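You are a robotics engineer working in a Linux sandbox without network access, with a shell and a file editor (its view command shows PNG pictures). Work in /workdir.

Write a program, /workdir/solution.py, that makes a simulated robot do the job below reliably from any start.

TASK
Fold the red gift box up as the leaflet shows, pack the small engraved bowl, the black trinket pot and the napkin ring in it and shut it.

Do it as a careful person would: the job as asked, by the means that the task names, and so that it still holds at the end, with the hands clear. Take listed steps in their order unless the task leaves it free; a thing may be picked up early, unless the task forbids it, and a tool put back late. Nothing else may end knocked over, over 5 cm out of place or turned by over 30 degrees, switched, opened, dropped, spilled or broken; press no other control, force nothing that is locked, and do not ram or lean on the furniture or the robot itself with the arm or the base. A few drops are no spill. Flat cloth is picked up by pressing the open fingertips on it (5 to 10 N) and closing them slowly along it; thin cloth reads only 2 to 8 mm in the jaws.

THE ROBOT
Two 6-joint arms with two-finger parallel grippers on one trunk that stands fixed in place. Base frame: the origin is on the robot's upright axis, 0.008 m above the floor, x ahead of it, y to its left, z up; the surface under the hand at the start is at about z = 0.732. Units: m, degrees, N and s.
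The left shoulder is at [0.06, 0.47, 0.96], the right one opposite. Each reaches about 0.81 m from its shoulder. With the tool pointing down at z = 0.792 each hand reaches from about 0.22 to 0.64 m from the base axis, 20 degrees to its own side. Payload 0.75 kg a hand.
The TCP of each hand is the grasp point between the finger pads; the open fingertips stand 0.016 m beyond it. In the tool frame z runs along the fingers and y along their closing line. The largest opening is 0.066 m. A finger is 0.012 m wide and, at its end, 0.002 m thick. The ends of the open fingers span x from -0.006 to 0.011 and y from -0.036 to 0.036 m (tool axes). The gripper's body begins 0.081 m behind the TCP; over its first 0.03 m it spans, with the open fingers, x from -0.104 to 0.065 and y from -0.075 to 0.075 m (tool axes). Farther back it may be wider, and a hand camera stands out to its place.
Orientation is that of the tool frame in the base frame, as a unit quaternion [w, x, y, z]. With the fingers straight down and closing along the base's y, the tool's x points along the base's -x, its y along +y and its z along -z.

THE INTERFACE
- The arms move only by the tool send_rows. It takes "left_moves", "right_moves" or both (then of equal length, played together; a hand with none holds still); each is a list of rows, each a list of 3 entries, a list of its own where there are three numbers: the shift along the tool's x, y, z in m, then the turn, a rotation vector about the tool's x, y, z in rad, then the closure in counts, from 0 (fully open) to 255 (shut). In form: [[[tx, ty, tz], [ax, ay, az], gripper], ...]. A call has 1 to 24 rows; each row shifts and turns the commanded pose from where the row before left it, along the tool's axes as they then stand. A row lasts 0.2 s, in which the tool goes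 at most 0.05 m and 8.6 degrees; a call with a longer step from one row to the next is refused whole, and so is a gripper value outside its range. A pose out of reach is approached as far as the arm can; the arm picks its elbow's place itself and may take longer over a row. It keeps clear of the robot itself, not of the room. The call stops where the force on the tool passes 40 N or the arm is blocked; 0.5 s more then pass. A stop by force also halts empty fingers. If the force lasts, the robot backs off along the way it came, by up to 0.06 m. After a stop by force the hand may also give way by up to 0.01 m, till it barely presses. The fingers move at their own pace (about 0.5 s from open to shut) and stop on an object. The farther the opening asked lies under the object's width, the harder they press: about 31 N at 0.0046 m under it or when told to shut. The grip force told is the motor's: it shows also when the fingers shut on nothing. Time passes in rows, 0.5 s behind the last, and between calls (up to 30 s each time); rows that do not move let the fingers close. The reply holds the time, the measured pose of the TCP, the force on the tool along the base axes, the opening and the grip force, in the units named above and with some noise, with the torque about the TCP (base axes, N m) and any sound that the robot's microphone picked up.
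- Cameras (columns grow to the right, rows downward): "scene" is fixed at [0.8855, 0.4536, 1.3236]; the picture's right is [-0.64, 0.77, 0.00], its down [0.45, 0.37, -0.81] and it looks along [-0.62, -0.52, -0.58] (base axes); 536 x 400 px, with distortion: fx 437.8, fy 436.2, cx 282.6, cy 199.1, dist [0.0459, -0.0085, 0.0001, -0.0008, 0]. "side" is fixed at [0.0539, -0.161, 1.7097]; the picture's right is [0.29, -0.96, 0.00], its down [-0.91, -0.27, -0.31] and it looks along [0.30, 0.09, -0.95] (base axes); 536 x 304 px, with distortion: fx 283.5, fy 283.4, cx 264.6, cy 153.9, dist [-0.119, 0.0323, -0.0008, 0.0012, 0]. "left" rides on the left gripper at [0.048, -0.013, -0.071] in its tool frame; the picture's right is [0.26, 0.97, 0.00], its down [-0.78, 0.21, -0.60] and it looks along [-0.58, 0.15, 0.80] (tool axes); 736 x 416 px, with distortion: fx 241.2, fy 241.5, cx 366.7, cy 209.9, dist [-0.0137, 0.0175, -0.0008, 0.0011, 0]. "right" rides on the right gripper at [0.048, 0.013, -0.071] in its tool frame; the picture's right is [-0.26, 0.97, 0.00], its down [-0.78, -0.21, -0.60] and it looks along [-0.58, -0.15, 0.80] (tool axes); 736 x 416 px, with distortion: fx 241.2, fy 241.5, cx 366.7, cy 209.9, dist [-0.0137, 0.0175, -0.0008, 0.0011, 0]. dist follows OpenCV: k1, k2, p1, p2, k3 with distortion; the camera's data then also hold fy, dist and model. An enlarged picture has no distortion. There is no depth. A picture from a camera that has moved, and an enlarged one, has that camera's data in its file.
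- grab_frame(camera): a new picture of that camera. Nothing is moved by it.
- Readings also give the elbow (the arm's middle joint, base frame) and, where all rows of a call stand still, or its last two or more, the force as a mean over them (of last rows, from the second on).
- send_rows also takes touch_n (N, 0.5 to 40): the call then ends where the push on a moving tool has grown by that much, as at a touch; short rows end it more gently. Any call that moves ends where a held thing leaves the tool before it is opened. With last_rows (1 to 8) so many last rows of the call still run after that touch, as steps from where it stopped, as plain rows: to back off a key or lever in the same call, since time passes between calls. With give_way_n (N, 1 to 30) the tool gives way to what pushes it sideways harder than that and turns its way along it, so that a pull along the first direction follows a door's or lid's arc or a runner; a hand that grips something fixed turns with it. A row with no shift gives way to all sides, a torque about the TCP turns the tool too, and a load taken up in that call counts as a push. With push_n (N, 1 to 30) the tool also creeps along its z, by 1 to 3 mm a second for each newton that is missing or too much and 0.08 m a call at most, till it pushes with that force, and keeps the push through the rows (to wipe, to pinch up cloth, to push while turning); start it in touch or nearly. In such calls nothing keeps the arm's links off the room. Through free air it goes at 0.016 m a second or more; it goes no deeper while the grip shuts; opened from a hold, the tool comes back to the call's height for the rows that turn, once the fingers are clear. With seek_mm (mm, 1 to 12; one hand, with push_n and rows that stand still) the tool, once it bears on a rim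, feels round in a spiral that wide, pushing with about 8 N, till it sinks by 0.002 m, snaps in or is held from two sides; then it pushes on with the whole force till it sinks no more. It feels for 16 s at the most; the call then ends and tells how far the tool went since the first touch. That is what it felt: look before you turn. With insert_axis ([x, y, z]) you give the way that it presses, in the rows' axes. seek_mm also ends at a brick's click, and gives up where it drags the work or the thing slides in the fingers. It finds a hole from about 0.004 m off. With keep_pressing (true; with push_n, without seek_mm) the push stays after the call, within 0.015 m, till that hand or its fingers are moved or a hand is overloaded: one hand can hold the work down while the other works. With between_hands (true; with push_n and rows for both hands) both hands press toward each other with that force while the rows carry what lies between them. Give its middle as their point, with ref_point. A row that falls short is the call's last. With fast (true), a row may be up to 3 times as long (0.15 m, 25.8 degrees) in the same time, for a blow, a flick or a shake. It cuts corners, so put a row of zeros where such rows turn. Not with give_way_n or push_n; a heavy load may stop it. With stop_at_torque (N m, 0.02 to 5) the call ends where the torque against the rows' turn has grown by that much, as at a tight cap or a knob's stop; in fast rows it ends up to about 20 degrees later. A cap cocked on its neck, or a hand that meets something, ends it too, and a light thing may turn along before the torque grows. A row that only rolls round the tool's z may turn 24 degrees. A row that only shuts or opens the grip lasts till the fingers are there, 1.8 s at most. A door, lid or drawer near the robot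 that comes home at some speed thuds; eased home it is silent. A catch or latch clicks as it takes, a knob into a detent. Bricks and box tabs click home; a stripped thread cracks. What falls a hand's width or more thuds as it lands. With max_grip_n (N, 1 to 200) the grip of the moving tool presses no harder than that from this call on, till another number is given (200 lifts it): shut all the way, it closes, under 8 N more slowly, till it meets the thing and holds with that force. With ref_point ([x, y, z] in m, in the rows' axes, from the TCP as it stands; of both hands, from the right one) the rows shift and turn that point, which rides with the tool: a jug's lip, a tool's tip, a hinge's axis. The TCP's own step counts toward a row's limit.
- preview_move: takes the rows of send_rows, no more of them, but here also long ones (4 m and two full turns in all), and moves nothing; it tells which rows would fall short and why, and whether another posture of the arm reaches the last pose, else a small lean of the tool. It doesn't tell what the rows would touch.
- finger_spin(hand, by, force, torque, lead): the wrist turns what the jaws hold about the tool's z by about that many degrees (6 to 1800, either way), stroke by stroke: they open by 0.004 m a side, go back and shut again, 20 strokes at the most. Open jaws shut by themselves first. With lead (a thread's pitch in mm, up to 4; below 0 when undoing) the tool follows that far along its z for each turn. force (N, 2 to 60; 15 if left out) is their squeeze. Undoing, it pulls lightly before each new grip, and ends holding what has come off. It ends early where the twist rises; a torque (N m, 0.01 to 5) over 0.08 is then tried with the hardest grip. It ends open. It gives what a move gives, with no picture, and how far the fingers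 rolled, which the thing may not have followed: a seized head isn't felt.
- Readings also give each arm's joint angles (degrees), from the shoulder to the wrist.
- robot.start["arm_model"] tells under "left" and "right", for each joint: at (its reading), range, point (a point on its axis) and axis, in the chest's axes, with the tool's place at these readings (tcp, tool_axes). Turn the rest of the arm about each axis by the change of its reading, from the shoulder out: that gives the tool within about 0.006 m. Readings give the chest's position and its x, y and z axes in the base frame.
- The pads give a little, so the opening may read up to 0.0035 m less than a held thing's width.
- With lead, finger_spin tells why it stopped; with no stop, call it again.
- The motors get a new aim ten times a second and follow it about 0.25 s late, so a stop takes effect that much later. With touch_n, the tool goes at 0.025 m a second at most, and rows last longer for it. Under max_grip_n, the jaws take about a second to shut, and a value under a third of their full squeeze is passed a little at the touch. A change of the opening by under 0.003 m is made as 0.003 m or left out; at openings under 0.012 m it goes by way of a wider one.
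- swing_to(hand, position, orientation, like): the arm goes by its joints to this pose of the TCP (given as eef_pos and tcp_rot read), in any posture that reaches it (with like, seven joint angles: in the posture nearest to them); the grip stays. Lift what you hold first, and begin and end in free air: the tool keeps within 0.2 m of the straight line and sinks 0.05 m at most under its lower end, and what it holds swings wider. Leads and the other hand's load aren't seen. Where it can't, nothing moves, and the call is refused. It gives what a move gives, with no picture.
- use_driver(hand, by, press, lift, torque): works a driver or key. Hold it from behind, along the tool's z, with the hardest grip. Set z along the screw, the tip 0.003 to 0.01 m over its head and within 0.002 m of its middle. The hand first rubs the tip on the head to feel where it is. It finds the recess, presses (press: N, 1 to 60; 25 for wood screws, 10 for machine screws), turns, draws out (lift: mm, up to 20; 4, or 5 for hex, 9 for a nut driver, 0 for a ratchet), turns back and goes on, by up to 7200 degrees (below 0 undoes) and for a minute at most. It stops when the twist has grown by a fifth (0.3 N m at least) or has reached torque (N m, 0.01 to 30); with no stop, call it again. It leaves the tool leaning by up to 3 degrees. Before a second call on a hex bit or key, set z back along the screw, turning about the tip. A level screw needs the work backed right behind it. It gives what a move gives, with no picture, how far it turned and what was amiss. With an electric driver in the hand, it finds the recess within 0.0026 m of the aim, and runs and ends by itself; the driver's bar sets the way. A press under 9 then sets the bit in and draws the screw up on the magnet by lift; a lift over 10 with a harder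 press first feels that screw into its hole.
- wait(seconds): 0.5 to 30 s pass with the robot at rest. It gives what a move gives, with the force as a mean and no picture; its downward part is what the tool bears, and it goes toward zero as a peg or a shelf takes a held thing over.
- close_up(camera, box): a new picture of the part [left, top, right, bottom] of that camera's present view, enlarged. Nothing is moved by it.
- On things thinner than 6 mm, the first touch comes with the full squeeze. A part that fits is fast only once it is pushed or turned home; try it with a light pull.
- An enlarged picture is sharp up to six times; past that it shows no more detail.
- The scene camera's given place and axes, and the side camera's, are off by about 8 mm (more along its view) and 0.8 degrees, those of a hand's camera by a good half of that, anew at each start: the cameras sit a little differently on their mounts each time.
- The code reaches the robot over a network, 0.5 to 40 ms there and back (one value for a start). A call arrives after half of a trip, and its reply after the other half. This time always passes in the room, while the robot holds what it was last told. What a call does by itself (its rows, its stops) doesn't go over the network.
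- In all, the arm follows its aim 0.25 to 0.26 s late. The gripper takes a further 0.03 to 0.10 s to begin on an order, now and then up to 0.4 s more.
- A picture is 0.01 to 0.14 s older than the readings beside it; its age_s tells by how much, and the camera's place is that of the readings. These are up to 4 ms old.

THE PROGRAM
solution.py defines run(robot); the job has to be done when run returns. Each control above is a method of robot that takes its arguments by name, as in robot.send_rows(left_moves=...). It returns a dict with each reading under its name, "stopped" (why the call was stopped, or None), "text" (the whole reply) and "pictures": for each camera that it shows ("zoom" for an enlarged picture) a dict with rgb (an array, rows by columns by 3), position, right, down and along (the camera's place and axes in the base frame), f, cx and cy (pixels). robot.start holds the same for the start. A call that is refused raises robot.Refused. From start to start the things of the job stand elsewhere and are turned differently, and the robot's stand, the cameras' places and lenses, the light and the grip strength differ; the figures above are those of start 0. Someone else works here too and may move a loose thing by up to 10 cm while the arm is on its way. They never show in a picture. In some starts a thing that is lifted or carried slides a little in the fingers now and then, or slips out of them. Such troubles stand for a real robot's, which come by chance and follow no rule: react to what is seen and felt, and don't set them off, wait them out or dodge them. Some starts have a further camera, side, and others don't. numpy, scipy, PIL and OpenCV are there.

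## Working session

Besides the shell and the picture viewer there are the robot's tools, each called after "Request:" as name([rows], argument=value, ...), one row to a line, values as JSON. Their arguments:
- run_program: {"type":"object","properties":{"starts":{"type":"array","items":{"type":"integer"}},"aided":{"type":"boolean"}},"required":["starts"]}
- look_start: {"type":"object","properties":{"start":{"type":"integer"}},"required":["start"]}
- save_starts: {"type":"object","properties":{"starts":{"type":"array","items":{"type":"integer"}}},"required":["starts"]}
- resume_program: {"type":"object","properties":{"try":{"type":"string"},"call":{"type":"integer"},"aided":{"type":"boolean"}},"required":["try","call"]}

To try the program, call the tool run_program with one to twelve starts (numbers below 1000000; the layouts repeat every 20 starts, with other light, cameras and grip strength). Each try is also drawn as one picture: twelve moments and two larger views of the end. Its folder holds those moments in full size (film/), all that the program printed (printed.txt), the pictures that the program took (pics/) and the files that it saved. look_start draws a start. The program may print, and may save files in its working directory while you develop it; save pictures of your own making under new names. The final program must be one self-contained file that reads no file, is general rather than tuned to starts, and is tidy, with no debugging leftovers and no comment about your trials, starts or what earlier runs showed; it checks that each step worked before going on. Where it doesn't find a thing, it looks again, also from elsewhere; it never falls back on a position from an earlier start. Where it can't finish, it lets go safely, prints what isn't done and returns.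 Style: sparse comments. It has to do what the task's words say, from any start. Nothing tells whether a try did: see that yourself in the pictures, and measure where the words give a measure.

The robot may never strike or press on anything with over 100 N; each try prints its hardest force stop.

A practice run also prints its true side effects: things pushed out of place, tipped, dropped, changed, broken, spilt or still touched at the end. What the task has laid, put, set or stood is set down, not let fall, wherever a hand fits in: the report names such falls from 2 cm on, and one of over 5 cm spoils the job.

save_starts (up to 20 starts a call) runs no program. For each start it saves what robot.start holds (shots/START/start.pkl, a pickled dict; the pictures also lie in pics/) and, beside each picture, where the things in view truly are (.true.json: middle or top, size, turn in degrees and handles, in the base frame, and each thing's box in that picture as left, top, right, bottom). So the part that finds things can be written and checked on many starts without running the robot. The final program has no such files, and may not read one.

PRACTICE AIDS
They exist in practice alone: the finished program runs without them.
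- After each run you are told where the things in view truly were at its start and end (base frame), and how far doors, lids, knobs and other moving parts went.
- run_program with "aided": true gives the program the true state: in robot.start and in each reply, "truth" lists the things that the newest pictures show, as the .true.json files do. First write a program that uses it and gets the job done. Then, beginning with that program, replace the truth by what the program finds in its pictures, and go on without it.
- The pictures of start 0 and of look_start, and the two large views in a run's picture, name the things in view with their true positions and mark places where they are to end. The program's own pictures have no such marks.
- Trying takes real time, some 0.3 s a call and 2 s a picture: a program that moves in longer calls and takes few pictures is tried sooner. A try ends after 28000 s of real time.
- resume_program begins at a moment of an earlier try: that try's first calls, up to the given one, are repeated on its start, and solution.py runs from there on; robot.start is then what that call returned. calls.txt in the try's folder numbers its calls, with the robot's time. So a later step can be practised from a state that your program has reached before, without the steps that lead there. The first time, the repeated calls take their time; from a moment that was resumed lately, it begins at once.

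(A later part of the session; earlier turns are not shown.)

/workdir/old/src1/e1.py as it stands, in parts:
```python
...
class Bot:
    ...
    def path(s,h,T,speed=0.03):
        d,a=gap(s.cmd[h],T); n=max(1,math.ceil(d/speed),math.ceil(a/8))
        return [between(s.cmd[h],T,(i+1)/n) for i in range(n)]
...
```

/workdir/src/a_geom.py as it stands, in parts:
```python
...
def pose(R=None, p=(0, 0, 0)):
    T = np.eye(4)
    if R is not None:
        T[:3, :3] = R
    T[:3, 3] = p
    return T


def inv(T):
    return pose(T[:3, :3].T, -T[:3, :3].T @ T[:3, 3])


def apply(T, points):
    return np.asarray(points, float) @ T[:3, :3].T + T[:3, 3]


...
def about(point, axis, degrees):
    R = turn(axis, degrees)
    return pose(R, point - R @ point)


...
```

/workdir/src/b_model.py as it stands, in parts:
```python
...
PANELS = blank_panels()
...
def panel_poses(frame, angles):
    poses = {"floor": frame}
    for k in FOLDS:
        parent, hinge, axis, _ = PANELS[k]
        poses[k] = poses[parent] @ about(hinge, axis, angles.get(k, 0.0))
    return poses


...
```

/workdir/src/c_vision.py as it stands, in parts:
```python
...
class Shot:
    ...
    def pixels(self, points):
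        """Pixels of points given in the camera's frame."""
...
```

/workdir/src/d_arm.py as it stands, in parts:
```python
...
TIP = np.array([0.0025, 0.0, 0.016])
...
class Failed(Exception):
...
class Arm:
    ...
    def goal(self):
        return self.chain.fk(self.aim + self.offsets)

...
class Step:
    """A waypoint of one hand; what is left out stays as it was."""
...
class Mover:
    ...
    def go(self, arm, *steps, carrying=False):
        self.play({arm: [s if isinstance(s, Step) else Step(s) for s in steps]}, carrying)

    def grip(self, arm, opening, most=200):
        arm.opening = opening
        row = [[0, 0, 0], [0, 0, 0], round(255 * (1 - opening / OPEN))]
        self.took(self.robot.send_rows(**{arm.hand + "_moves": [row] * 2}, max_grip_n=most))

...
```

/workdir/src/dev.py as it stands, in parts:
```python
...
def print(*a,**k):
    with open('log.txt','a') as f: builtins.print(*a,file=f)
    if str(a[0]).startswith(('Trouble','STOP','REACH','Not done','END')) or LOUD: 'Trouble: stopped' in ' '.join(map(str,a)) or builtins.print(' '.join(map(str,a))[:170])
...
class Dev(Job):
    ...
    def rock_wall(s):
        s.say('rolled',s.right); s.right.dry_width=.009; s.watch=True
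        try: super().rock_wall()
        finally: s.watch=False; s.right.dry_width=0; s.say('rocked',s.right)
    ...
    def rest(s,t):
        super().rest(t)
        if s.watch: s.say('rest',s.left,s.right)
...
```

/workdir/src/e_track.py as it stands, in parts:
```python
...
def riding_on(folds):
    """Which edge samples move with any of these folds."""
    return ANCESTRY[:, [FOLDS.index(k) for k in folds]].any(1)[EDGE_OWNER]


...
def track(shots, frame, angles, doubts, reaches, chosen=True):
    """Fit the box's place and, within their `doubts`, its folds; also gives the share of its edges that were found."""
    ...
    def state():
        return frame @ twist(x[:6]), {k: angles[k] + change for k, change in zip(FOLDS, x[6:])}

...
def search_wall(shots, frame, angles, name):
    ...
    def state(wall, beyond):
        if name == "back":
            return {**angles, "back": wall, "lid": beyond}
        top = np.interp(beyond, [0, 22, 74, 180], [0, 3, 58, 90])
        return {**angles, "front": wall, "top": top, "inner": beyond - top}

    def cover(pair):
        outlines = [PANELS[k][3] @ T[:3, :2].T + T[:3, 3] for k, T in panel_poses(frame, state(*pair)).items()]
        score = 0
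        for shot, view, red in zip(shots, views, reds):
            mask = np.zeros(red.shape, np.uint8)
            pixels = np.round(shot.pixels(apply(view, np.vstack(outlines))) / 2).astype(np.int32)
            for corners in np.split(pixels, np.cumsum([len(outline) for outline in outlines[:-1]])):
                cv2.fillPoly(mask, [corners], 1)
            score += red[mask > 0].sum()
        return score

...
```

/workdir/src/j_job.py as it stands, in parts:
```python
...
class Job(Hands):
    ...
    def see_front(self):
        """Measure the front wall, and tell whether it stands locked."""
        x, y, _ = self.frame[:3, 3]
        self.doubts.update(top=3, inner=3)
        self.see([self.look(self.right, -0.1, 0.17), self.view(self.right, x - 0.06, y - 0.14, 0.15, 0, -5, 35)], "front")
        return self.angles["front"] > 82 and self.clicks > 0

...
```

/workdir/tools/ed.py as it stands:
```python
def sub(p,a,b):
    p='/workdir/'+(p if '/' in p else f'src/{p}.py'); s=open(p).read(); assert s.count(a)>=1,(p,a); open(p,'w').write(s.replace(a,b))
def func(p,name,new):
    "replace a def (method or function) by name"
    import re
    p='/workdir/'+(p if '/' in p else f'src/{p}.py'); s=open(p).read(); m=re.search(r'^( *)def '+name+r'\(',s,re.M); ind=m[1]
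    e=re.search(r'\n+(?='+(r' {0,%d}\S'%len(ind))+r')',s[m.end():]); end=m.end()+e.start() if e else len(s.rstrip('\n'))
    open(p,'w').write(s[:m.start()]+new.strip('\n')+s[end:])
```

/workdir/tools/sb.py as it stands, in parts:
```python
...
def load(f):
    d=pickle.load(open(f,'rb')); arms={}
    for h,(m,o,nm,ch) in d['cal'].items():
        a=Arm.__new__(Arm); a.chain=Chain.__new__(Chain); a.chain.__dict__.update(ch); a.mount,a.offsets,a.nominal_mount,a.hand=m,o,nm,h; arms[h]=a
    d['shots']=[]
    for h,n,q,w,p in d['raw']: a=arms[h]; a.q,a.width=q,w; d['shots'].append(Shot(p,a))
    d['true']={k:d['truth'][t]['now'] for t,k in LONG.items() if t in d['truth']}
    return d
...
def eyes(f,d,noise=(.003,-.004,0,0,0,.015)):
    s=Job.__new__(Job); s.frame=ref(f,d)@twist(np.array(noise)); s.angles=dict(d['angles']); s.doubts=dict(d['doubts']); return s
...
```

```bash
cd /workdir; PYTHONPATH=tools python3 - <<'E'
from ed import *
func('i_hands','rock_wall','''    def rock_wall(self):
        """Pinch the rolled wall and rock it, so that its tabs ride over the floor to their slots."""
        arm = self.right
        low = Step(arm.goal, force=-10 * Z, speed=0.004)
        for tilt in (10, 12, 14, 14, 14):
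            self.grip(arm, 0.0)
            upright = pose(arm.goal[:3, :3], arm.pose[:3, 3])
            self.go(arm, *[Step(about(apply(upright, TIP), self.frame[:3, 0], angle) @ upright, force=np.zeros(3), speed=0.004)
                           for angle in (tilt, tilt, tilt, tilt, -4, -4, 0, 0)])
            if arm.width < 0.005:
                break
            if arm.width < 0.0105:
                return self.go(arm, arm.pose)
            self.rest(3)
            self.grip(arm, 0.03)
            self.go(arm, low, Step())
        raise Failed("the inner wall won't lie against the front wall")
''')
E
cat > /tmp/t.py <<'E'
import sys; sys.path.insert(0,'/workdir/tools'); sys.argv=['x']
from sb import *
import e_track
for run in sorted(glob.glob('runs/102*')+glob.glob('runs/098*21[49]')):
  for f in sorted(glob.glob(run+'/see*.pkl')):
    d=pickle.load(open(f,'rb'))
    if 'front' not in d['folded'] or d['angles']['top']<89: continue
    d=load(f); s=eyes(f,d); shots=d['shots']
    frame,angles,_=track(shots,s.frame,s.angles,{'back':.01,'lid':.01},(30,20,12,7,4),~riding_on(['front']))
    reds=[((2*shot.red-1)*(1-shot.fingers))[::2,::2] for shot in shots]; views=[inv(shot.camera) for shot in shots]
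    def cover(w,b):
        top=np.interp(b,[0,22,74,180],[0,3,58,90]); a={**angles,'front':w,'top':top,'inner':b-top}
        outlines=[PANELS[k][3]@T[:3,:2].T+T[:3,3] for k,T in panel_poses(frame,a).items()]; score=0
        for shot,view,red in zip(shots,views,reds):
            mask=np.zeros(red.shape,np.uint8); pixels=np.round(shot.pixels(apply(view,np.vstack(outlines)))/2).astype(np.int32)
            for c in np.split(pixels,np.cumsum([len(o) for o in outlines[:-1]])): cv2.fillPoly(mask,[c],1)
            score+=red[mask>0].sum()
        return score
    c0=cover(90,180); print(f[14:],[round(cover(*p)-c0) for p in((90,90),(90,80),(84,90),(84,180),(80,180),(70,180),(60,120),(50,100))])
E
python3 /tmp/t.py
```

```text
214/see376.pkl [0, -24, -339, -322, -564, -1366, -2594, -3670]
219/see382.pkl [0, -12, -53, -37, -266, -991, -2131, -3130]
200/see377.pkl [0, -10, -153, -152, -461, -1139, -2223, -3214]
207/see407.pkl [0, -10, 74, 70, 370, 931, 2128, 3004]
207/see481.pkl [0, -6, -291, -285, -545, -1220, -2345, -3383]
217/see387.pkl [1, -14, -37, -34, -209, -991, -2124, -3282]
218/see378.pkl [0, -3, -368, -361, -597, -1234, -2366, -3408]
```

```bash
cd /workdir; PYTHONPATH=tools python3 - <<'E'
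from ed import *
sub('e_track','''        outlines = [PANELS[k][3] @ T[:3, :2].T + T[:3, 3] for k, T in panel_poses(frame, state(*pair)).items()]
        score = 0
''','''        folds = state(*pair)
        outlines = [PANELS[k][3] @ T[:3, :2].T + T[:3, 3] for k, T in panel_poses(frame, folds).items()]
        score = -0.3 * abs(folds["inner"] - angles["inner"])
''')
E
python3 tools/sb.py 102 front 9; echo; python3 tools/sb.py 098 front 9
```

```text
.
200/288 0.94 e1,0 -3/0 1/0 10/-0 0s...............
207/481 0.72 e-2,2 84/90 89/93 99/87 0s......
217/387 0.82 e-1,0 86/90 89/94 100/85 0s.......
..
201/309 0.87 e1,-1 3/0 3/-0 13/22 0s......
203/310 0.93 e2,0 2/-0 2/12 7/-0 0s
203/319 0.94 e1,0 37/36 3/20 19/1 0s
203/332 0.93 e1,0 21/19 52/67 14/1 0s
203/345 0.91 e1,1 21/19 52/67 13/1 0s..........
214/300 0.95 e1,0 1/0 1/11 11/2 0s
214/309 0.95 e0,0 36/36 3/18 18/4 0s
214/322 0.94 e0,1 22/19 44/59 17/3 0s
214/335 0.93 e0,0 19/20 46/59 18/3 0s.......
216/358 0.78 e0,1 90/90 91/93 99/86 0s......
219/382 0.67 e0,3 90/90 89/94 97/85 0s
```

```bash
cd /workdir; PYTHONPATH=tools python3 - <<'E'
from ed import *
sub('j_job','self.angles["front"] > 82 and','self.angles["front"] > 77 and')
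E
./b '[0]' q; rm -f log.txt
```

```text
0 rows 4746
```

Request:
run_program(starts=[400,402,404,406,407,409,412,413], aided=true)

```text
start 400: the program ran to its end; ended at 634 s after 327 calls; force stops 1, the hardest at 56 N; side effects: none; picture: runs/103_start400/film.png
truly, at the start (base frame, m): red gift box middle [0.295, 0.002, 0.733], turned -30.0 degrees; small engraved bowl middle [0.301, -0.364, 0.745], turned 70.0 degrees; red gift box inside top [0.295, 0.003, 0.735], turned -30.0 degrees; black trinket pot middle [0.313, -0.259, 0.744], turned -58.0 degrees; napkin ring middle [0.485, -0.27, 0.744], turned -1.0 degrees; red gift box front wall middle [0.238, -0.096, 0.733], turned to -0.0 degrees (shut 90.0, open 0.0); red gift box back wall middle [0.351, 0.1, 0.733], turned to -0.0 degrees (shut 90.0, open 0.0); red gift box right side middle [0.401, -0.06, 0.733], turned to 0.0 degrees (shut 90.0, open 0.0); red gift box left side middle [0.188, 0.063, 0.733], turned to 0.0 degrees (shut 90.0, open 0.0); red gift box wall top middle [0.223, -0.122, 0.733], turned to -0.0 degrees (shut 90.0, open 0.0); red gift box right front ear middle [0.345, -0.157, 0.733], turned to -0.0 degrees (shut 90.0, open 0.0); red gift box left front ear middle [0.132, -0.034, 0.733], turned to -0.0 degrees (shut 90.0, open 0.0); red gift box inner wall middle [0.208, -0.148, 0.733], turned to -0.0 degrees (shut 90.0, open 0.0); red gift box right back ear middle [0.457, 0.038, 0.733], turned to 0.0 degrees (shut 90.0, open 0.0); red gift box left back ear middle [0.244, 0.161, 0.733], turned to 0.0 degrees (shut 90.0, open 0.0); red gift box lid middle [0.405, 0.193, 0.733], turned to 0.0 degrees (shut 90.0, open 0.0)
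truly, at the end (base frame, m): red gift box middle [0.349, -0.009, 0.733], turned -5.0 degrees; small engraved bowl middle [0.301, -0.364, 0.745], turned 70.0 degrees; red gift box inside top [0.349, -0.007, 0.735], turned -5.0 degrees; black trinket pot middle [0.389, -0.393, 0.744], turned -58.0 degrees; napkin ring middle [0.484, -0.371, 0.744], turned -1.0 degrees; red gift box lid flap middle [0.375, 0.315, 0.734], turned to 0.0 degrees (shut 90.0, open 0.0); red gift box left lid wing middle [0.255, 0.224, 0.734], turned to 0.1 degrees (shut 90.0, open 0.0); red gift box lid middle [0.367, 0.212, 0.733], turned to -0.0 degrees (shut 90.0, open 0.0); red gift box inner wall middle [0.336, -0.181, 0.734], turned to -0.0 degrees (shut 90.0, open 0.0); red gift box wall top middle [0.338, -0.152, 0.734], turned to 0.1 degrees (shut 90.0, open 0.0); red gift box right lid wing middle [0.479, 0.206, 0.734], turned to 0.1 degrees (shut 90.0, open 0.0); red gift box left front ear middle [0.229, -0.112, 0.756], turned to -10.2 degrees (shut 90.0, open 0.0); red gift box left back ear middle [0.276, 0.082, 0.769], turned to 86.1 degrees (shut 90.0, open 0.0); red gift box front wall middle [0.34, -0.122, 0.734], turned to 0.0 degrees (shut 90.0, open 0.0); red gift box back wall middle [0.358, 0.104, 0.733], turned to 0.0 degrees (shut 90.0, open 0.0); red gift box right front ear middle [0.419, -0.098, 0.768], turned to 89.0 degrees (shut 90.0, open 0.0)
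truly, parts that move: red gift box front wall turns from 90 (shut) to 0 (open) degrees: -0 at the start, -0 to 0.1 on the way, 0 at the end; red gift box back wall turns from 90 (shut) to 0 (open) degrees: -0 at the start, -0.3 to 0.2 on the way, 0 at the end; red gift box right side turns from 90 (shut) to 0 (open) degrees: 0 at the start, 0 to 144.6 on the way, 72.3 at the end; red gift box left side turns from 90 (shut) to 0 (open) degrees: 0 at the start, 0 to 148.3 on the way, 66.9 at the end; red gift box wall top turns from 90 (shut) to 0 (open) degrees: -0 at the start, -0 to 0.1 on the way, 0.1 at the end; red gift box right front ear turns from 90 (shut) to 0 (open) degrees: -0 at the start, -23.3 to 151.6 on the way, 89 at the end; red gift box left front ear turns from 90 (shut) to 0 (open) degrees: -0 at the start, -33.8 to 0.2 on the way, -10.2 at the end; red gift box inner wall turns from 90 (shut) to 0 (open) degrees: -0 at the start, -0 to -0 on the way, -0 at the end
STOP 243 fold_ears>fold_ear>travel row 13 (right hand):  56 N
Not done 6 the front ears
END

start 402: the program ran to its end; ended at 1574 s after 786 calls; force stops 0; side effects: none; picture: runs/103_start402/film.png
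truly, at the start (base frame, m): red gift box middle [0.28, 0.073, 0.733], turned 25.0 degrees; small engraved bowl middle [0.276, -0.232, 0.744], turned -70.0 degrees; red gift box inside top [0.28, 0.074, 0.735], turned 25.0 degrees; black trinket pot middle [0.346, -0.168, 0.744], turned -177.0 degrees; napkin ring middle [0.534, -0.166, 0.744], turned -121.0 degrees; red gift box inner wall middle [0.354, -0.083, 0.733], turned to -0.0 degrees (shut 90.0, open 0.0); red gift box wall top middle [0.342, -0.056, 0.733], turned to -0.0 degrees (shut 90.0, open 0.0); red gift box front wall middle [0.329, -0.029, 0.733], turned to -0.0 degrees (shut 90.0, open 0.0); red gift box left front ear middle [0.218, -0.082, 0.733], turned to -0.0 degrees (shut 90.0, open 0.0); red gift box left side middle [0.169, 0.02, 0.733], turned to 0.0 degrees (shut 90.0, open 0.0); red gift box back wall middle [0.232, 0.175, 0.733], turned to -0.0 degrees (shut 90.0, open 0.0); red gift box right side middle [0.391, 0.126, 0.733], turned to 0.0 degrees (shut 90.0, open 0.0); red gift box right front ear middle [0.44, 0.024, 0.733], turned to -0.0 degrees (shut 90.0, open 0.0); red gift box left back ear middle [0.121, 0.122, 0.733], turned to 0.0 degrees (shut 90.0, open 0.0); red gift box right back ear middle [0.343, 0.227, 0.733], turned to 0.0 degrees (shut 90.0, open 0.0); red gift box lid middle [0.185, 0.273, 0.733], turned to -0.0 degrees (shut 90.0, open 0.0)
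truly, at the end (base frame, m): red gift box middle [0.381, -0.115, 0.733], turned 0.0 degrees; small engraved bowl middle [0.38, -0.141, 0.747], turned -88.0 degrees; red gift box inside top [0.381, -0.113, 0.735], turned 0.0 degrees; black trinket pot middle [0.333, -0.086, 0.747], turned 141.0 degrees; napkin ring middle [0.431, -0.085, 0.747], turned -122.0 degrees; red gift box wall top middle [0.38, -0.198, 0.786], turned to 92.9 degrees (shut 90.0, open 0.0); red gift box left front ear middle [0.313, -0.198, 0.76], turned to 89.6 degrees (shut 90.0, open 0.0); red gift box front wall middle [0.38, -0.201, 0.76], turned to 89.5 degrees (shut 90.0, open 0.0); red gift box inner wall middle [0.38, -0.194, 0.76], turned to 86.3 degrees (shut 90.0, open 0.0); red gift box lid flap middle [0.38, -0.19, 0.758], turned to 85.3 degrees (shut 90.0, open 0.0); red gift box right front ear middle [0.448, -0.198, 0.76], turned to 89.6 degrees (shut 90.0, open 0.0); red gift box left side middle [0.284, -0.114, 0.76], turned to 89.8 degrees (shut 90.0, open 0.0); red gift box left lid wing middle [0.291, -0.11, 0.762], turned to 95.2 degrees (shut 90.0, open 0.0); red gift box lid middle [0.381, -0.108, 0.783], turned to 94.4 degrees (shut 90.0, open 0.0); red gift box right lid wing middle [0.472, -0.111, 0.762], turned to 92.9 degrees (shut 90.0, open 0.0); red gift box right side middle [0.477, -0.115, 0.76], turned to 89.7 degrees (shut 90.0, open 0.0)
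truly, parts that move: red gift box inner wall turns from 90 (shut) to 0 (open) degrees: -0 at the start, -0.1 to 110.8 on the way, 86.3 at the end; red gift box wall top turns from 90 (shut) to 0 (open) degrees: -0 at the start, -1.3 to 101.7 on the way, 92.9 at the end; red gift box front wall turns from 90 (shut) to 0 (open) degrees: -0 at the start, -0 to 90.5 on the way, 89.5 at the end; red gift box left front ear turns from 90 (shut) to 0 (open) degrees: -0 at the start, -27.9 to 148 on the way, 89.6 at the end; red gift box left side turns from 90 (shut) to 0 (open) degrees: 0 at the start, 0 to 146.9 on the way, 89.8 at the end; red gift box back wall turns from 90 (shut) to 0 (open) degrees: -0 at the start, -1.2 to 90.5 on the way, 87.9 at the end; red gift box right side turns from 90 (shut) to 0 (open) degrees: 0 at the start, 0 to 145.6 on the way, 89.7 at the end; red gift box right front ear turns from 90 (shut) to 0 (open) degrees: -0 at the start, -25.8 to 151.1 on the way, 89.6 at the end
STOP 361 fold_front>roll_front row 2 (right hand): the held thing left the tool
END B=88 F=90 K=85 L=94 T=93

start 404: the program ran to its end; ended at 1431 s after 694 calls; force stops 0; side effects: none; picture: runs/103_start404/film.png
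truly, at the start (base frame, m): red gift box middle [0.415, 0.158, 0.745], turned 16.0 degrees; small engraved bowl middle [0.299, -0.177, 0.756], turned -69.0 degrees; red gift box inside top [0.414, 0.16, 0.746], turned 16.0 degrees; black trinket pot middle [0.413, -0.122, 0.754], turned -136.0 degrees; napkin ring middle [0.62, -0.077, 0.755], turned -170.0 degrees; red gift box left side middle [0.296, 0.124, 0.745], turned to 0.0 degrees (shut 90.0, open 0.0); red gift box left back ear middle [0.265, 0.232, 0.745], turned to 0.0 degrees (shut 90.0, open 0.0); red gift box left front ear middle [0.327, 0.016, 0.745], turned to -0.0 degrees (shut 90.0, open 0.0); red gift box back wall middle [0.384, 0.267, 0.745], turned to -0.0 degrees (shut 90.0, open 0.0); red gift box front wall middle [0.446, 0.049, 0.745], turned to -0.0 degrees (shut 90.0, open 0.0); red gift box wall top middle [0.454, 0.02, 0.745], turned to -0.0 degrees (shut 90.0, open 0.0); red gift box inner wall middle [0.462, -0.008, 0.745], turned to -0.0 degrees (shut 90.0, open 0.0); red gift box right side middle [0.533, 0.192, 0.745], turned to 0.0 degrees (shut 90.0, open 0.0); red gift box left lid wing middle [0.245, 0.343, 0.745], turned to 0.0 degrees (shut 90.0, open 0.0); red gift box lid middle [0.354, 0.371, 0.745], turned to 0.0 degrees (shut 90.0, open 0.0); red gift box right back ear middle [0.502, 0.3, 0.745], turned to 0.0 degrees (shut 90.0, open 0.0)
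truly, at the end (base frame, m): red gift box middle [0.374, -0.116, 0.745], turned 0.0 degrees; small engraved bowl middle [0.379, -0.15, 0.759], turned 30.0 degrees; red gift box inside top [0.374, -0.115, 0.746], turned 0.0 degrees; black trinket pot middle [0.325, -0.096, 0.757], turned 179.0 degrees; napkin ring middle [0.425, -0.096, 0.758], turned 176.0 degrees; red gift box wall top middle [0.374, -0.2, 0.798], turned to 93.6 degrees (shut 90.0, open 0.0); red gift box left front ear middle [0.306, -0.2, 0.772], turned to 89.6 degrees (shut 90.0, open 0.0); red gift box front wall middle [0.374, -0.203, 0.772], turned to 89.5 degrees (shut 90.0, open 0.0); red gift box inner wall middle [0.374, -0.196, 0.771], turned to 85.6 degrees (shut 90.0, open 0.0); red gift box lid flap middle [0.374, -0.192, 0.771], turned to 85.7 degrees (shut 90.0, open 0.0); red gift box right front ear middle [0.441, -0.2, 0.772], turned to 89.6 degrees (shut 90.0, open 0.0); red gift box left side middle [0.277, -0.116, 0.772], turned to 89.8 degrees (shut 90.0, open 0.0); red gift box left lid wing middle [0.283, -0.112, 0.775], turned to 93.2 degrees (shut 90.0, open 0.0); red gift box lid middle [0.374, -0.109, 0.795], turned to 94.1 degrees (shut 90.0, open 0.0); red gift box right lid wing middle [0.465, -0.112, 0.775], turned to 92.0 degrees (shut 90.0, open 0.0); red gift box right side middle [0.47, -0.116, 0.772], turned to 89.6 degrees (shut 90.0, open 0.0)
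truly, parts that move: red gift box left side turns from 90 (shut) to 0 (open) degrees: 0 at the start, 0 to 146.6 on the way, 89.8 at the end; red gift box left back ear turns from 90 (shut) to 0 (open) degrees: 0 at the start, -27.9 to 152.4 on the way, 89.5 at the end; red gift box left front ear turns from 90 (shut) to 0 (open) degrees: -0 at the start, -27.9 to 146.4 on the way, 89.6 at the end; red gift box back wall turns from 90 (shut) to 0 (open) degrees: -0 at the start, -1.4 to 90.5 on the way, 87.7 at the end; red gift box front wall turns from 90 (shut) to 0 (open) degrees: -0 at the start, -0.1 to 90.6 on the way, 89.5 at the end; red gift box wall top turns from 90 (shut) to 0 (open) degrees: -0 at the start, -0.6 to 106.2 on the way, 93.6 at the end; red gift box inner wall turns from 90 (shut) to 0 (open) degrees: -0 at the start, -0 to 111.6 on the way, 85.6 at the end; red gift box right side turns from 90 (shut) to 0 (open) degrees: 0 at the start, 0 to 145.3 on the way, 89.6 at the end
STOP 368 fold_front>roll_front row 1 (right hand): the held thing left the tool
END B=88 F=90 K=86 L=94 T=94

start 406: the program ran to its end; ended at 1375 s after 677 calls; force stops 0; side effects: none; picture: runs/103_start406/film.png
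truly, at the start (base frame, m): red gift box middle [0.381, 0.123, 0.739], turned -1.0 degrees; small engraved bowl middle [0.375, -0.149, 0.75], turned -117.0 degrees; red gift box inside top [0.381, 0.125, 0.741], turned -1.0 degrees; black trinket pot middle [0.471, -0.169, 0.749], turned 127.0 degrees; napkin ring middle [0.579, -0.065, 0.75], turned -116.0 degrees; red gift box left side middle [0.257, 0.125, 0.739], turned to 0.0 degrees (shut 90.0, open 0.0); red gift box inner wall middle [0.379, -0.049, 0.739], turned to -0.0 degrees (shut 90.0, open 0.0); red gift box back wall middle [0.382, 0.237, 0.739], turned to -0.0 degrees (shut 90.0, open 0.0); red gift box front wall middle [0.379, 0.01, 0.739], turned to -0.0 degrees (shut 90.0, open 0.0); red gift box left back ear middle [0.259, 0.237, 0.739], turned to 0.0 degrees (shut 90.0, open 0.0); red gift box left front ear middle [0.256, 0.012, 0.739], turned to -0.0 degrees (shut 90.0, open 0.0); red gift box wall top middle [0.379, -0.02, 0.739], turned to -0.0 degrees (shut 90.0, open 0.0); red gift box right side middle [0.504, 0.122, 0.739], turned to 0.0 degrees (shut 90.0, open 0.0); red gift box right back ear middle [0.505, 0.235, 0.739], turned to 0.0 degrees (shut 90.0, open 0.0); red gift box right front ear middle [0.502, 0.01, 0.739], turned to -0.0 degrees (shut 90.0, open 0.0); red gift box lid middle [0.383, 0.345, 0.739], turned to 0.0 degrees (shut 90.0, open 0.0)
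truly, at the end (base frame, m): red gift box middle [0.383, -0.102, 0.739], turned 1.0 degrees; small engraved bowl middle [0.386, -0.135, 0.753], turned -43.0 degrees; red gift box inside top [0.383, -0.1, 0.741], turned 1.0 degrees; black trinket pot middle [0.337, -0.073, 0.752], turned 82.0 degrees; napkin ring middle [0.436, -0.073, 0.753], turned -116.0 degrees; red gift box wall top middle [0.385, -0.186, 0.792], turned to 93.9 degrees (shut 90.0, open 0.0); red gift box left front ear middle [0.318, -0.187, 0.766], turned to 89.6 degrees (shut 90.0, open 0.0); red gift box front wall middle [0.385, -0.189, 0.766], turned to 89.5 degrees (shut 90.0, open 0.0); red gift box lid flap middle [0.385, -0.177, 0.77], turned to 87.3 degrees (shut 90.0, open 0.0); red gift box inner wall middle [0.385, -0.182, 0.766], turned to 85.4 degrees (shut 90.0, open 0.0); red gift box left lid wing middle [0.293, -0.1, 0.772], turned to 93.5 degrees (shut 90.0, open 0.0); red gift box left side middle [0.287, -0.104, 0.766], turned to 89.9 degrees (shut 90.0, open 0.0); red gift box lid middle [0.383, -0.095, 0.792], turned to 92.4 degrees (shut 90.0, open 0.0); red gift box right lid wing middle [0.473, -0.097, 0.772], turned to 95.2 degrees (shut 90.0, open 0.0); red gift box right side middle [0.48, -0.101, 0.766], turned to 89.7 degrees (shut 90.0, open 0.0); red gift box left back ear middle [0.315, -0.02, 0.766], turned to 89.5 degrees (shut 90.0, open 0.0)
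truly, parts that move: red gift box left side turns from 90 (shut) to 0 (open) degrees: 0 at the start, 0 to 146.7 on the way, 89.9 at the end; red gift box inner wall turns from 90 (shut) to 0 (open) degrees: -0 at the start, -0 to 103.9 on the way, 85.4 at the end; red gift box back wall turns from 90 (shut) to 0 (open) degrees: -0 at the start, -1.1 to 90.5 on the way, 87.6 at the end; red gift box front wall turns from 90 (shut) to 0 (open) degrees: -0 at the start, -0 to 90.5 on the way, 89.5 at the end; red gift box left back ear turns from 90 (shut) to 0 (open) degrees: 0 at the start, -27.9 to 147 on the way, 89.5 at the end; red gift box left front ear turns from 90 (shut) to 0 (open) degrees: -0 at the start, -27.9 to 146.3 on the way, 89.6 at the end; red gift box wall top turns from 90 (shut) to 0 (open) degrees: -0 at the start, -1.7 to 104.6 on the way, 93.9 at the end; red gift box right side turns from 90 (shut) to 0 (open) degrees: 0 at the start, 0 to 144.9 on the way, 89.7 at the end
END B=88 F=90 K=87 L=92 T=94

start 407: the program ran to its end; ended at 1469 s after 740 calls; force stops 1, the hardest at 40 N; side effects: none; picture: runs/103_start407/film.png
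truly, at the start (base frame, m): red gift box middle [0.428, 0.134, 0.751], turned 0.0 degrees; small engraved bowl middle [0.379, -0.136, 0.761], turned -74.0 degrees; red gift box inside top [0.428, 0.136, 0.752], turned 0.0 degrees; black trinket pot middle [0.472, -0.155, 0.761], turned -124.0 degrees; napkin ring middle [0.607, -0.096, 0.761], turned -65.0 degrees; red gift box inner wall middle [0.429, -0.038, 0.751], turned to -0.0 degrees (shut 90.0, open 0.0); red gift box wall top middle [0.429, -0.009, 0.751], turned to -0.0 degrees (shut 90.0, open 0.0); red gift box front wall middle [0.429, 0.021, 0.751], turned to -0.0 degrees (shut 90.0, open 0.0); red gift box left front ear middle [0.306, 0.021, 0.751], turned to -0.0 degrees (shut 90.0, open 0.0); red gift box right front ear middle [0.552, 0.023, 0.751], turned to -0.0 degrees (shut 90.0, open 0.0); red gift box left side middle [0.305, 0.133, 0.751], turned to 0.0 degrees (shut 90.0, open 0.0); red gift box left back ear middle [0.304, 0.246, 0.751], turned to 0.0 degrees (shut 90.0, open 0.0); red gift box back wall middle [0.427, 0.247, 0.751], turned to -0.0 degrees (shut 90.0, open 0.0); red gift box right side middle [0.551, 0.135, 0.751], turned to 0.0 degrees (shut 90.0, open 0.0); red gift box left lid wing middle [0.314, 0.358, 0.751], turned to 0.0 degrees (shut 90.0, open 0.0); red gift box lid middle [0.426, 0.355, 0.751], turned to 0.0 degrees (shut 90.0, open 0.0)
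truly, at the end (base frame, m): red gift box middle [0.387, -0.104, 0.751], turned -1.0 degrees; small engraved bowl middle [0.391, -0.136, 0.764], turned 11.0 degrees; red gift box inside top [0.387, -0.102, 0.752], turned -1.0 degrees; black trinket pot middle [0.437, -0.08, 0.764], turned 84.0 degrees; napkin ring middle [0.334, -0.077, 0.764], turned -110.0 degrees; red gift box wall top middle [0.386, -0.187, 0.804], turned to 93.3 degrees (shut 90.0, open 0.0); red gift box left front ear middle [0.319, -0.186, 0.777], turned to 89.6 degrees (shut 90.0, open 0.0); red gift box front wall middle [0.386, -0.191, 0.777], turned to 89.5 degrees (shut 90.0, open 0.0); red gift box inner wall middle [0.386, -0.183, 0.777], turned to 86.0 degrees (shut 90.0, open 0.0); red gift box lid flap middle [0.386, -0.179, 0.779], turned to 86.4 degrees (shut 90.0, open 0.0); red gift box right front ear middle [0.454, -0.188, 0.777], turned to 89.6 degrees (shut 90.0, open 0.0); red gift box left side middle [0.291, -0.103, 0.777], turned to 89.8 degrees (shut 90.0, open 0.0); red gift box left lid wing middle [0.297, -0.099, 0.782], turned to 94.8 degrees (shut 90.0, open 0.0); red gift box lid middle [0.387, -0.097, 0.802], turned to 93.4 degrees (shut 90.0, open 0.0); red gift box right lid wing middle [0.478, -0.101, 0.782], turned to 95.0 degrees (shut 90.0, open 0.0); red gift box right side middle [0.484, -0.105, 0.777], turned to 89.6 degrees (shut 90.0, open 0.0)
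truly, parts that move: red gift box inner wall turns from 90 (shut) to 0 (open) degrees: -0 at the start, -0 to 111.4 on the way, 86 at the end; red gift box wall top turns from 90 (shut) to 0 (open) degrees: -0 at the start, -0 to 106.5 on the way, 93.3 at the end; red gift box front wall turns from 90 (shut) to 0 (open) degrees: -0 at the start, -0 to 90.5 on the way, 89.5 at the end; red gift box left front ear turns from 90 (shut) to 0 (open) degrees: -0 at the start, -27.9 to 147.1 on the way, 89.6 at the end; red gift box right front ear turns from 90 (shut) to 0 (open) degrees: -0 at the start, -25.2 to 151.8 on the way, 89.6 at the end; red gift box left side turns from 90 (shut) to 0 (open) degrees: 0 at the start, 0 to 146.6 on the way, 89.8 at the end; red gift box left back ear turns from 90 (shut) to 0 (open) degrees: 0 at the start, -27.9 to 145.3 on the way, 89.5 at the end; red gift box back wall turns from 90 (shut) to 0 (open) degrees: -0 at the start, -1.3 to 90.5 on the way, 87.7 at the end
STOP 50 clear_table>put row 1 (right hand): the held thing left the tool
STOP 77 clear_table>put row 7 (right hand): the held thing left the tool
STOP 408 fold_front>roll_front row 1 (right hand): the held thing left the tool
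STOP 430 fold_front>seat_tabs>seat_tabs>grip row 1 (left hand):  40 N
END B=88 F=90 K=86 L=93 T=93

start 409: the program ran to its end; ended at 1421 s after 696 calls; force stops 0; side effects: none; picture: runs/103_start409/film.png
truly, at the start (base frame, m): red gift box middle [0.425, 0.116, 0.738], turned -10.0 degrees; small engraved bowl middle [0.384, -0.183, 0.749], turned 156.0 degrees; red gift box inside top [0.425, 0.117, 0.74], turned -10.0 degrees; black trinket pot middle [0.457, -0.283, 0.749], turned -170.0 degrees; napkin ring middle [0.514, -0.187, 0.749], turned -57.0 degrees; red gift box left front ear middle [0.284, 0.027, 0.738], turned to -0.0 degrees (shut 90.0, open 0.0); red gift box left side middle [0.304, 0.138, 0.738], turned to 0.0 degrees (shut 90.0, open 0.0); red gift box inner wall middle [0.394, -0.054, 0.738], turned to -0.0 degrees (shut 90.0, open 0.0); red gift box front wall middle [0.405, 0.004, 0.738], turned to -0.0 degrees (shut 90.0, open 0.0); red gift box wall top middle [0.399, -0.025, 0.738], turned to -0.0 degrees (shut 90.0, open 0.0); red gift box left back ear middle [0.324, 0.249, 0.738], turned to 0.0 degrees (shut 90.0, open 0.0); red gift box back wall middle [0.445, 0.227, 0.738], turned to -0.0 degrees (shut 90.0, open 0.0); red gift box right front ear middle [0.526, -0.017, 0.738], turned to -0.0 degrees (shut 90.0, open 0.0); red gift box right side middle [0.546, 0.094, 0.738], turned to 0.0 degrees (shut 90.0, open 0.0); red gift box left lid wing middle [0.355, 0.357, 0.738], turned to 0.0 degrees (shut 90.0, open 0.0); red gift box right back ear middle [0.566, 0.204, 0.738], turned to 0.0 degrees (shut 90.0, open 0.0)
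truly, at the end (base frame, m): red gift box middle [0.389, -0.112, 0.738], turned -2.0 degrees; small engraved bowl middle [0.39, -0.138, 0.752], turned 144.0 degrees; red gift box inside top [0.389, -0.11, 0.74], turned -2.0 degrees; black trinket pot middle [0.344, -0.076, 0.752], turned 145.0 degrees; napkin ring middle [0.438, -0.078, 0.752], turned -41.0 degrees; red gift box wall top middle [0.386, -0.196, 0.791], turned to 94.7 degrees (shut 90.0, open 0.0); red gift box front wall middle [0.386, -0.199, 0.765], turned to 89.5 degrees (shut 90.0, open 0.0); red gift box inner wall middle [0.386, -0.192, 0.765], turned to 84.5 degrees (shut 90.0, open 0.0); red gift box lid flap middle [0.386, -0.187, 0.763], turned to 85.2 degrees (shut 90.0, open 0.0); red gift box right front ear middle [0.453, -0.197, 0.765], turned to 89.6 degrees (shut 90.0, open 0.0); red gift box left side middle [0.292, -0.109, 0.765], turned to 89.8 degrees (shut 90.0, open 0.0); red gift box left lid wing middle [0.298, -0.105, 0.767], turned to 92.4 degrees (shut 90.0, open 0.0); red gift box lid middle [0.389, -0.105, 0.788], turned to 94.6 degrees (shut 90.0, open 0.0); red gift box right lid wing middle [0.48, -0.11, 0.767], turned to 93.3 degrees (shut 90.0, open 0.0); red gift box right side middle [0.485, -0.115, 0.765], turned to 89.8 degrees (shut 90.0, open 0.0); red gift box left back ear middle [0.324, -0.027, 0.765], turned to 89.5 degrees (shut 90.0, open 0.0)
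truly, parts that move: red gift box left front ear turns from 90 (shut) to 0 (open) degrees: -0 at the start, -27.9 to 148.3 on the way, 89.6 at the end; red gift box left side turns from 90 (shut) to 0 (open) degrees: 0 at the start, 0 to 146.6 on the way, 89.8 at the end; red gift box inner wall turns from 90 (shut) to 0 (open) degrees: -0 at the start, -0 to 109.6 on the way, 84.5 at the end; red gift box front wall turns from 90 (shut) to 0 (open) degrees: -0 at the start, -0 to 90.6 on the way, 89.5 at the end; red gift box wall top turns from 90 (shut) to 0 (open) degrees: -0 at the start, -1.9 to 103.7 on the way, 94.7 at the end; red gift box left back ear turns from 90 (shut) to 0 (open) degrees: 0 at the start, -27.9 to 147.1 on the way, 89.5 at the end; red gift box back wall turns from 90 (shut) to 0 (open) degrees: -0 at the start, -0.9 to 90.5 on the way, 87.8 at the end; red gift box right front ear turns from 90 (shut) to 0 (open) degrees: -0 at the start, -25 to 150.6 on the way, 89.6 at the end
END B=88 F=90 K=85 L=95 T=95

start 412: the program ran to its end; ended at 1388 s after 697 calls; force stops 0; side effects: none; picture: runs/103_start412/film.png
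truly, at the start (base frame, m): red gift box middle [0.377, -0.009, 0.747], turned 2.0 degrees; small engraved bowl middle [0.304, -0.256, 0.758], turned -94.0 degrees; red gift box inside top [0.377, -0.007, 0.749], turned 2.0 degrees; black trinket pot middle [0.556, -0.155, 0.758], turned 83.0 degrees; napkin ring middle [0.416, -0.265, 0.757], turned -2.0 degrees; red gift box back wall middle [0.373, 0.105, 0.747], turned to -0.0 degrees (shut 90.0, open 0.0); red gift box left side middle [0.254, -0.013, 0.747], turned to 0.0 degrees (shut 90.0, open 0.0); red gift box left back ear middle [0.25, 0.1, 0.747], turned to 0.0 degrees (shut 90.0, open 0.0); red gift box right side middle [0.5, -0.004, 0.747], turned to 0.0 degrees (shut 90.0, open 0.0); red gift box front wall middle [0.381, -0.122, 0.747], turned to -0.0 degrees (shut 90.0, open 0.0); red gift box right back ear middle [0.496, 0.108, 0.747], turned to 0.0 degrees (shut 90.0, open 0.0); red gift box left front ear middle [0.258, -0.125, 0.747], turned to -0.0 degrees (shut 90.0, open 0.0); red gift box wall top middle [0.382, -0.152, 0.747], turned to -0.0 degrees (shut 90.0, open 0.0); red gift box lid middle [0.369, 0.213, 0.747], turned to 0.0 degrees (shut 90.0, open 0.0); red gift box right front ear middle [0.504, -0.117, 0.747], turned to -0.0 degrees (shut 90.0, open 0.0); red gift box left lid wing middle [0.257, 0.212, 0.747], turned to 0.0 degrees (shut 90.0, open 0.0)
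truly, at the end (base frame, m): red gift box middle [0.388, -0.101, 0.747], turned 0.0 degrees; small engraved bowl middle [0.391, -0.138, 0.761], turned -3.0 degrees; red gift box inside top [0.388, -0.1, 0.749], turned 0.0 degrees; black trinket pot middle [0.44, -0.082, 0.761], turned 69.0 degrees; napkin ring middle [0.337, -0.078, 0.76], turned -50.0 degrees; red gift box wall top middle [0.388, -0.185, 0.8], turned to 93.1 degrees (shut 90.0, open 0.0); red gift box left front ear middle [0.321, -0.185, 0.774], turned to 89.6 degrees (shut 90.0, open 0.0); red gift box front wall middle [0.388, -0.188, 0.774], turned to 89.5 degrees (shut 90.0, open 0.0); red gift box inner wall middle [0.388, -0.181, 0.774], turned to 86.1 degrees (shut 90.0, open 0.0); red gift box lid flap middle [0.388, -0.177, 0.771], turned to 85.5 degrees (shut 90.0, open 0.0); red gift box right front ear middle [0.455, -0.185, 0.774], turned to 89.6 degrees (shut 90.0, open 0.0); red gift box left side middle [0.291, -0.101, 0.774], turned to 89.6 degrees (shut 90.0, open 0.0); red gift box lid middle [0.388, -0.094, 0.797], turned to 94.3 degrees (shut 90.0, open 0.0); red gift box left lid wing middle [0.297, -0.097, 0.776], turned to 92.3 degrees (shut 90.0, open 0.0); leaflet middle [0.618, 0.286, 0.878], turned -70.0 degrees; red gift box right lid wing middle [0.479, -0.097, 0.776], turned to 93.6 degrees (shut 90.0, open 0.0)
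truly, parts that move: red gift box back wall turns from 90 (shut) to 0 (open) degrees: -0 at the start, -1.2 to 90.5 on the way, 88 at the end; red gift box left side turns from 90 (shut) to 0 (open) degrees: 0 at the start, 0 to 145.7 on the way, 89.6 at the end; red gift box left back ear turns from 90 (shut) to 0 (open) degrees: 0 at the start, -26.2 to 146.6 on the way, 89.5 at the end; red gift box right side turns from 90 (shut) to 0 (open) degrees: 0 at the start, 0 to 146.9 on the way, 89.6 at the end; red gift box front wall turns from 90 (shut) to 0 (open) degrees: -0 at the start, -0 to 90.5 on the way, 89.5 at the end; red gift box right back ear turns from 90 (shut) to 0 (open) degrees: 0 at the start, -27.9 to 146.5 on the way, 89.5 at the end; red gift box left front ear turns from 90 (shut) to 0 (open) degrees: -0 at the start, -26.2 to 145.7 on the way, 89.6 at the end; red gift box wall top turns from 90 (shut) to 0 (open) degrees: -0 at the start, -0 to 101.8 on the way, 93.1 at the end
STOP 360 fold_front>roll_front row 1 (right hand): the held thing left the tool
END B=88 F=90 K=86 L=94 T=93

start 413: the program ran to its end; ended at 1351 s after 662 calls; force stops 0; side effects: none; picture: runs/103_start413/film.png
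truly, at the start (base frame, m): red gift box middle [0.368, 0.084, 0.75], turned -2.0 degrees; small engraved bowl middle [0.269, -0.174, 0.76], turned -54.0 degrees; red gift box inside top [0.368, 0.085, 0.751], turned -2.0 degrees; black trinket pot middle [0.421, -0.197, 0.76], turned -34.0 degrees; napkin ring middle [0.528, -0.121, 0.76], turned 5.0 degrees; red gift box front wall middle [0.365, -0.03, 0.75], turned to -0.0 degrees (shut 90.0, open 0.0); red gift box left side middle [0.245, 0.087, 0.75], turned to 0.0 degrees (shut 90.0, open 0.0); red gift box wall top middle [0.364, -0.06, 0.75], turned to -0.0 degrees (shut 90.0, open 0.0); red gift box left front ear middle [0.242, -0.026, 0.75], turned to -0.0 degrees (shut 90.0, open 0.0); red gift box inner wall middle [0.363, -0.089, 0.75], turned to -0.0 degrees (shut 90.0, open 0.0); red gift box right side middle [0.491, 0.08, 0.75], turned to 0.0 degrees (shut 90.0, open 0.0); red gift box back wall middle [0.371, 0.197, 0.75], turned to -0.0 degrees (shut 90.0, open 0.0); red gift box right front ear middle [0.487, -0.032, 0.75], turned to -0.0 degrees (shut 90.0, open 0.0); red gift box left back ear middle [0.248, 0.199, 0.75], turned to 0.0 degrees (shut 90.0, open 0.0); red gift box right back ear middle [0.494, 0.193, 0.75], turned to 0.0 degrees (shut 90.0, open 0.0); red gift box lid middle [0.374, 0.305, 0.75], turned to 0.0 degrees (shut 90.0, open 0.0)
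truly, at the end (base frame, m): red gift box middle [0.378, -0.108, 0.75], turned 0.0 degrees; small engraved bowl middle [0.388, -0.141, 0.763], turned 35.0 degrees; red gift box inside top [0.378, -0.106, 0.751], turned 0.0 degrees; black trinket pot middle [0.43, -0.088, 0.763], turned -66.0 degrees; napkin ring middle [0.329, -0.083, 0.763], turned -56.0 degrees; red gift box wall top middle [0.379, -0.192, 0.803], turned to 93.1 degrees (shut 90.0, open 0.0); red gift box left front ear middle [0.311, -0.192, 0.776], turned to 89.6 degrees (shut 90.0, open 0.0); red gift box front wall middle [0.379, -0.195, 0.776], turned to 89.5 degrees (shut 90.0, open 0.0); red gift box inner wall middle [0.379, -0.188, 0.776], turned to 86.1 degrees (shut 90.0, open 0.0); red gift box lid flap middle [0.378, -0.183, 0.778], turned to 86.4 degrees (shut 90.0, open 0.0); red gift box right front ear middle [0.446, -0.191, 0.776], turned to 89.6 degrees (shut 90.0, open 0.0); red gift box lid middle [0.378, -0.101, 0.801], turned to 93.4 degrees (shut 90.0, open 0.0); red gift box left side middle [0.282, -0.108, 0.776], turned to 89.8 degrees (shut 90.0, open 0.0); red gift box left lid wing middle [0.288, -0.104, 0.781], turned to 95.0 degrees (shut 90.0, open 0.0); red gift box right lid wing middle [0.469, -0.104, 0.781], turned to 94.1 degrees (shut 90.0, open 0.0); red gift box right side middle [0.475, -0.108, 0.776], turned to 89.6 degrees (shut 90.0, open 0.0)
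truly, parts that move: red gift box front wall turns from 90 (shut) to 0 (open) degrees: -0 at the start, -0 to 90.5 on the way, 89.5 at the end; red gift box left side turns from 90 (shut) to 0 (open) degrees: 0 at the start, 0 to 147.5 on the way, 89.8 at the end; red gift box wall top turns from 90 (shut) to 0 (open) degrees: -0 at the start, -0 to 102.2 on the way, 93.1 at the end; red gift box left front ear turns from 90 (shut) to 0 (open) degrees: -0 at the start, -30.6 to 146.2 on the way, 89.6 at the end; red gift box inner wall turns from 90 (shut) to 0 (open) degrees: -0 at the start, -0 to 99.3 on the way, 86.1 at the end; red gift box right side turns from 90 (shut) to 0 (open) degrees: 0 at the start, 0 to 146.7 on the way, 89.6 at the end; red gift box back wall turns from 90 (shut) to 0 (open) degrees: -0 at the start, -1.1 to 90.5 on the way, 87.7 at the end; red gift box right front ear turns from 90 (shut) to 0 (open) degrees: -0 at the start, -27.9 to 151.7 on the way, 89.6 at the end
END B=88 F=90 K=86 L=93 T=93
```

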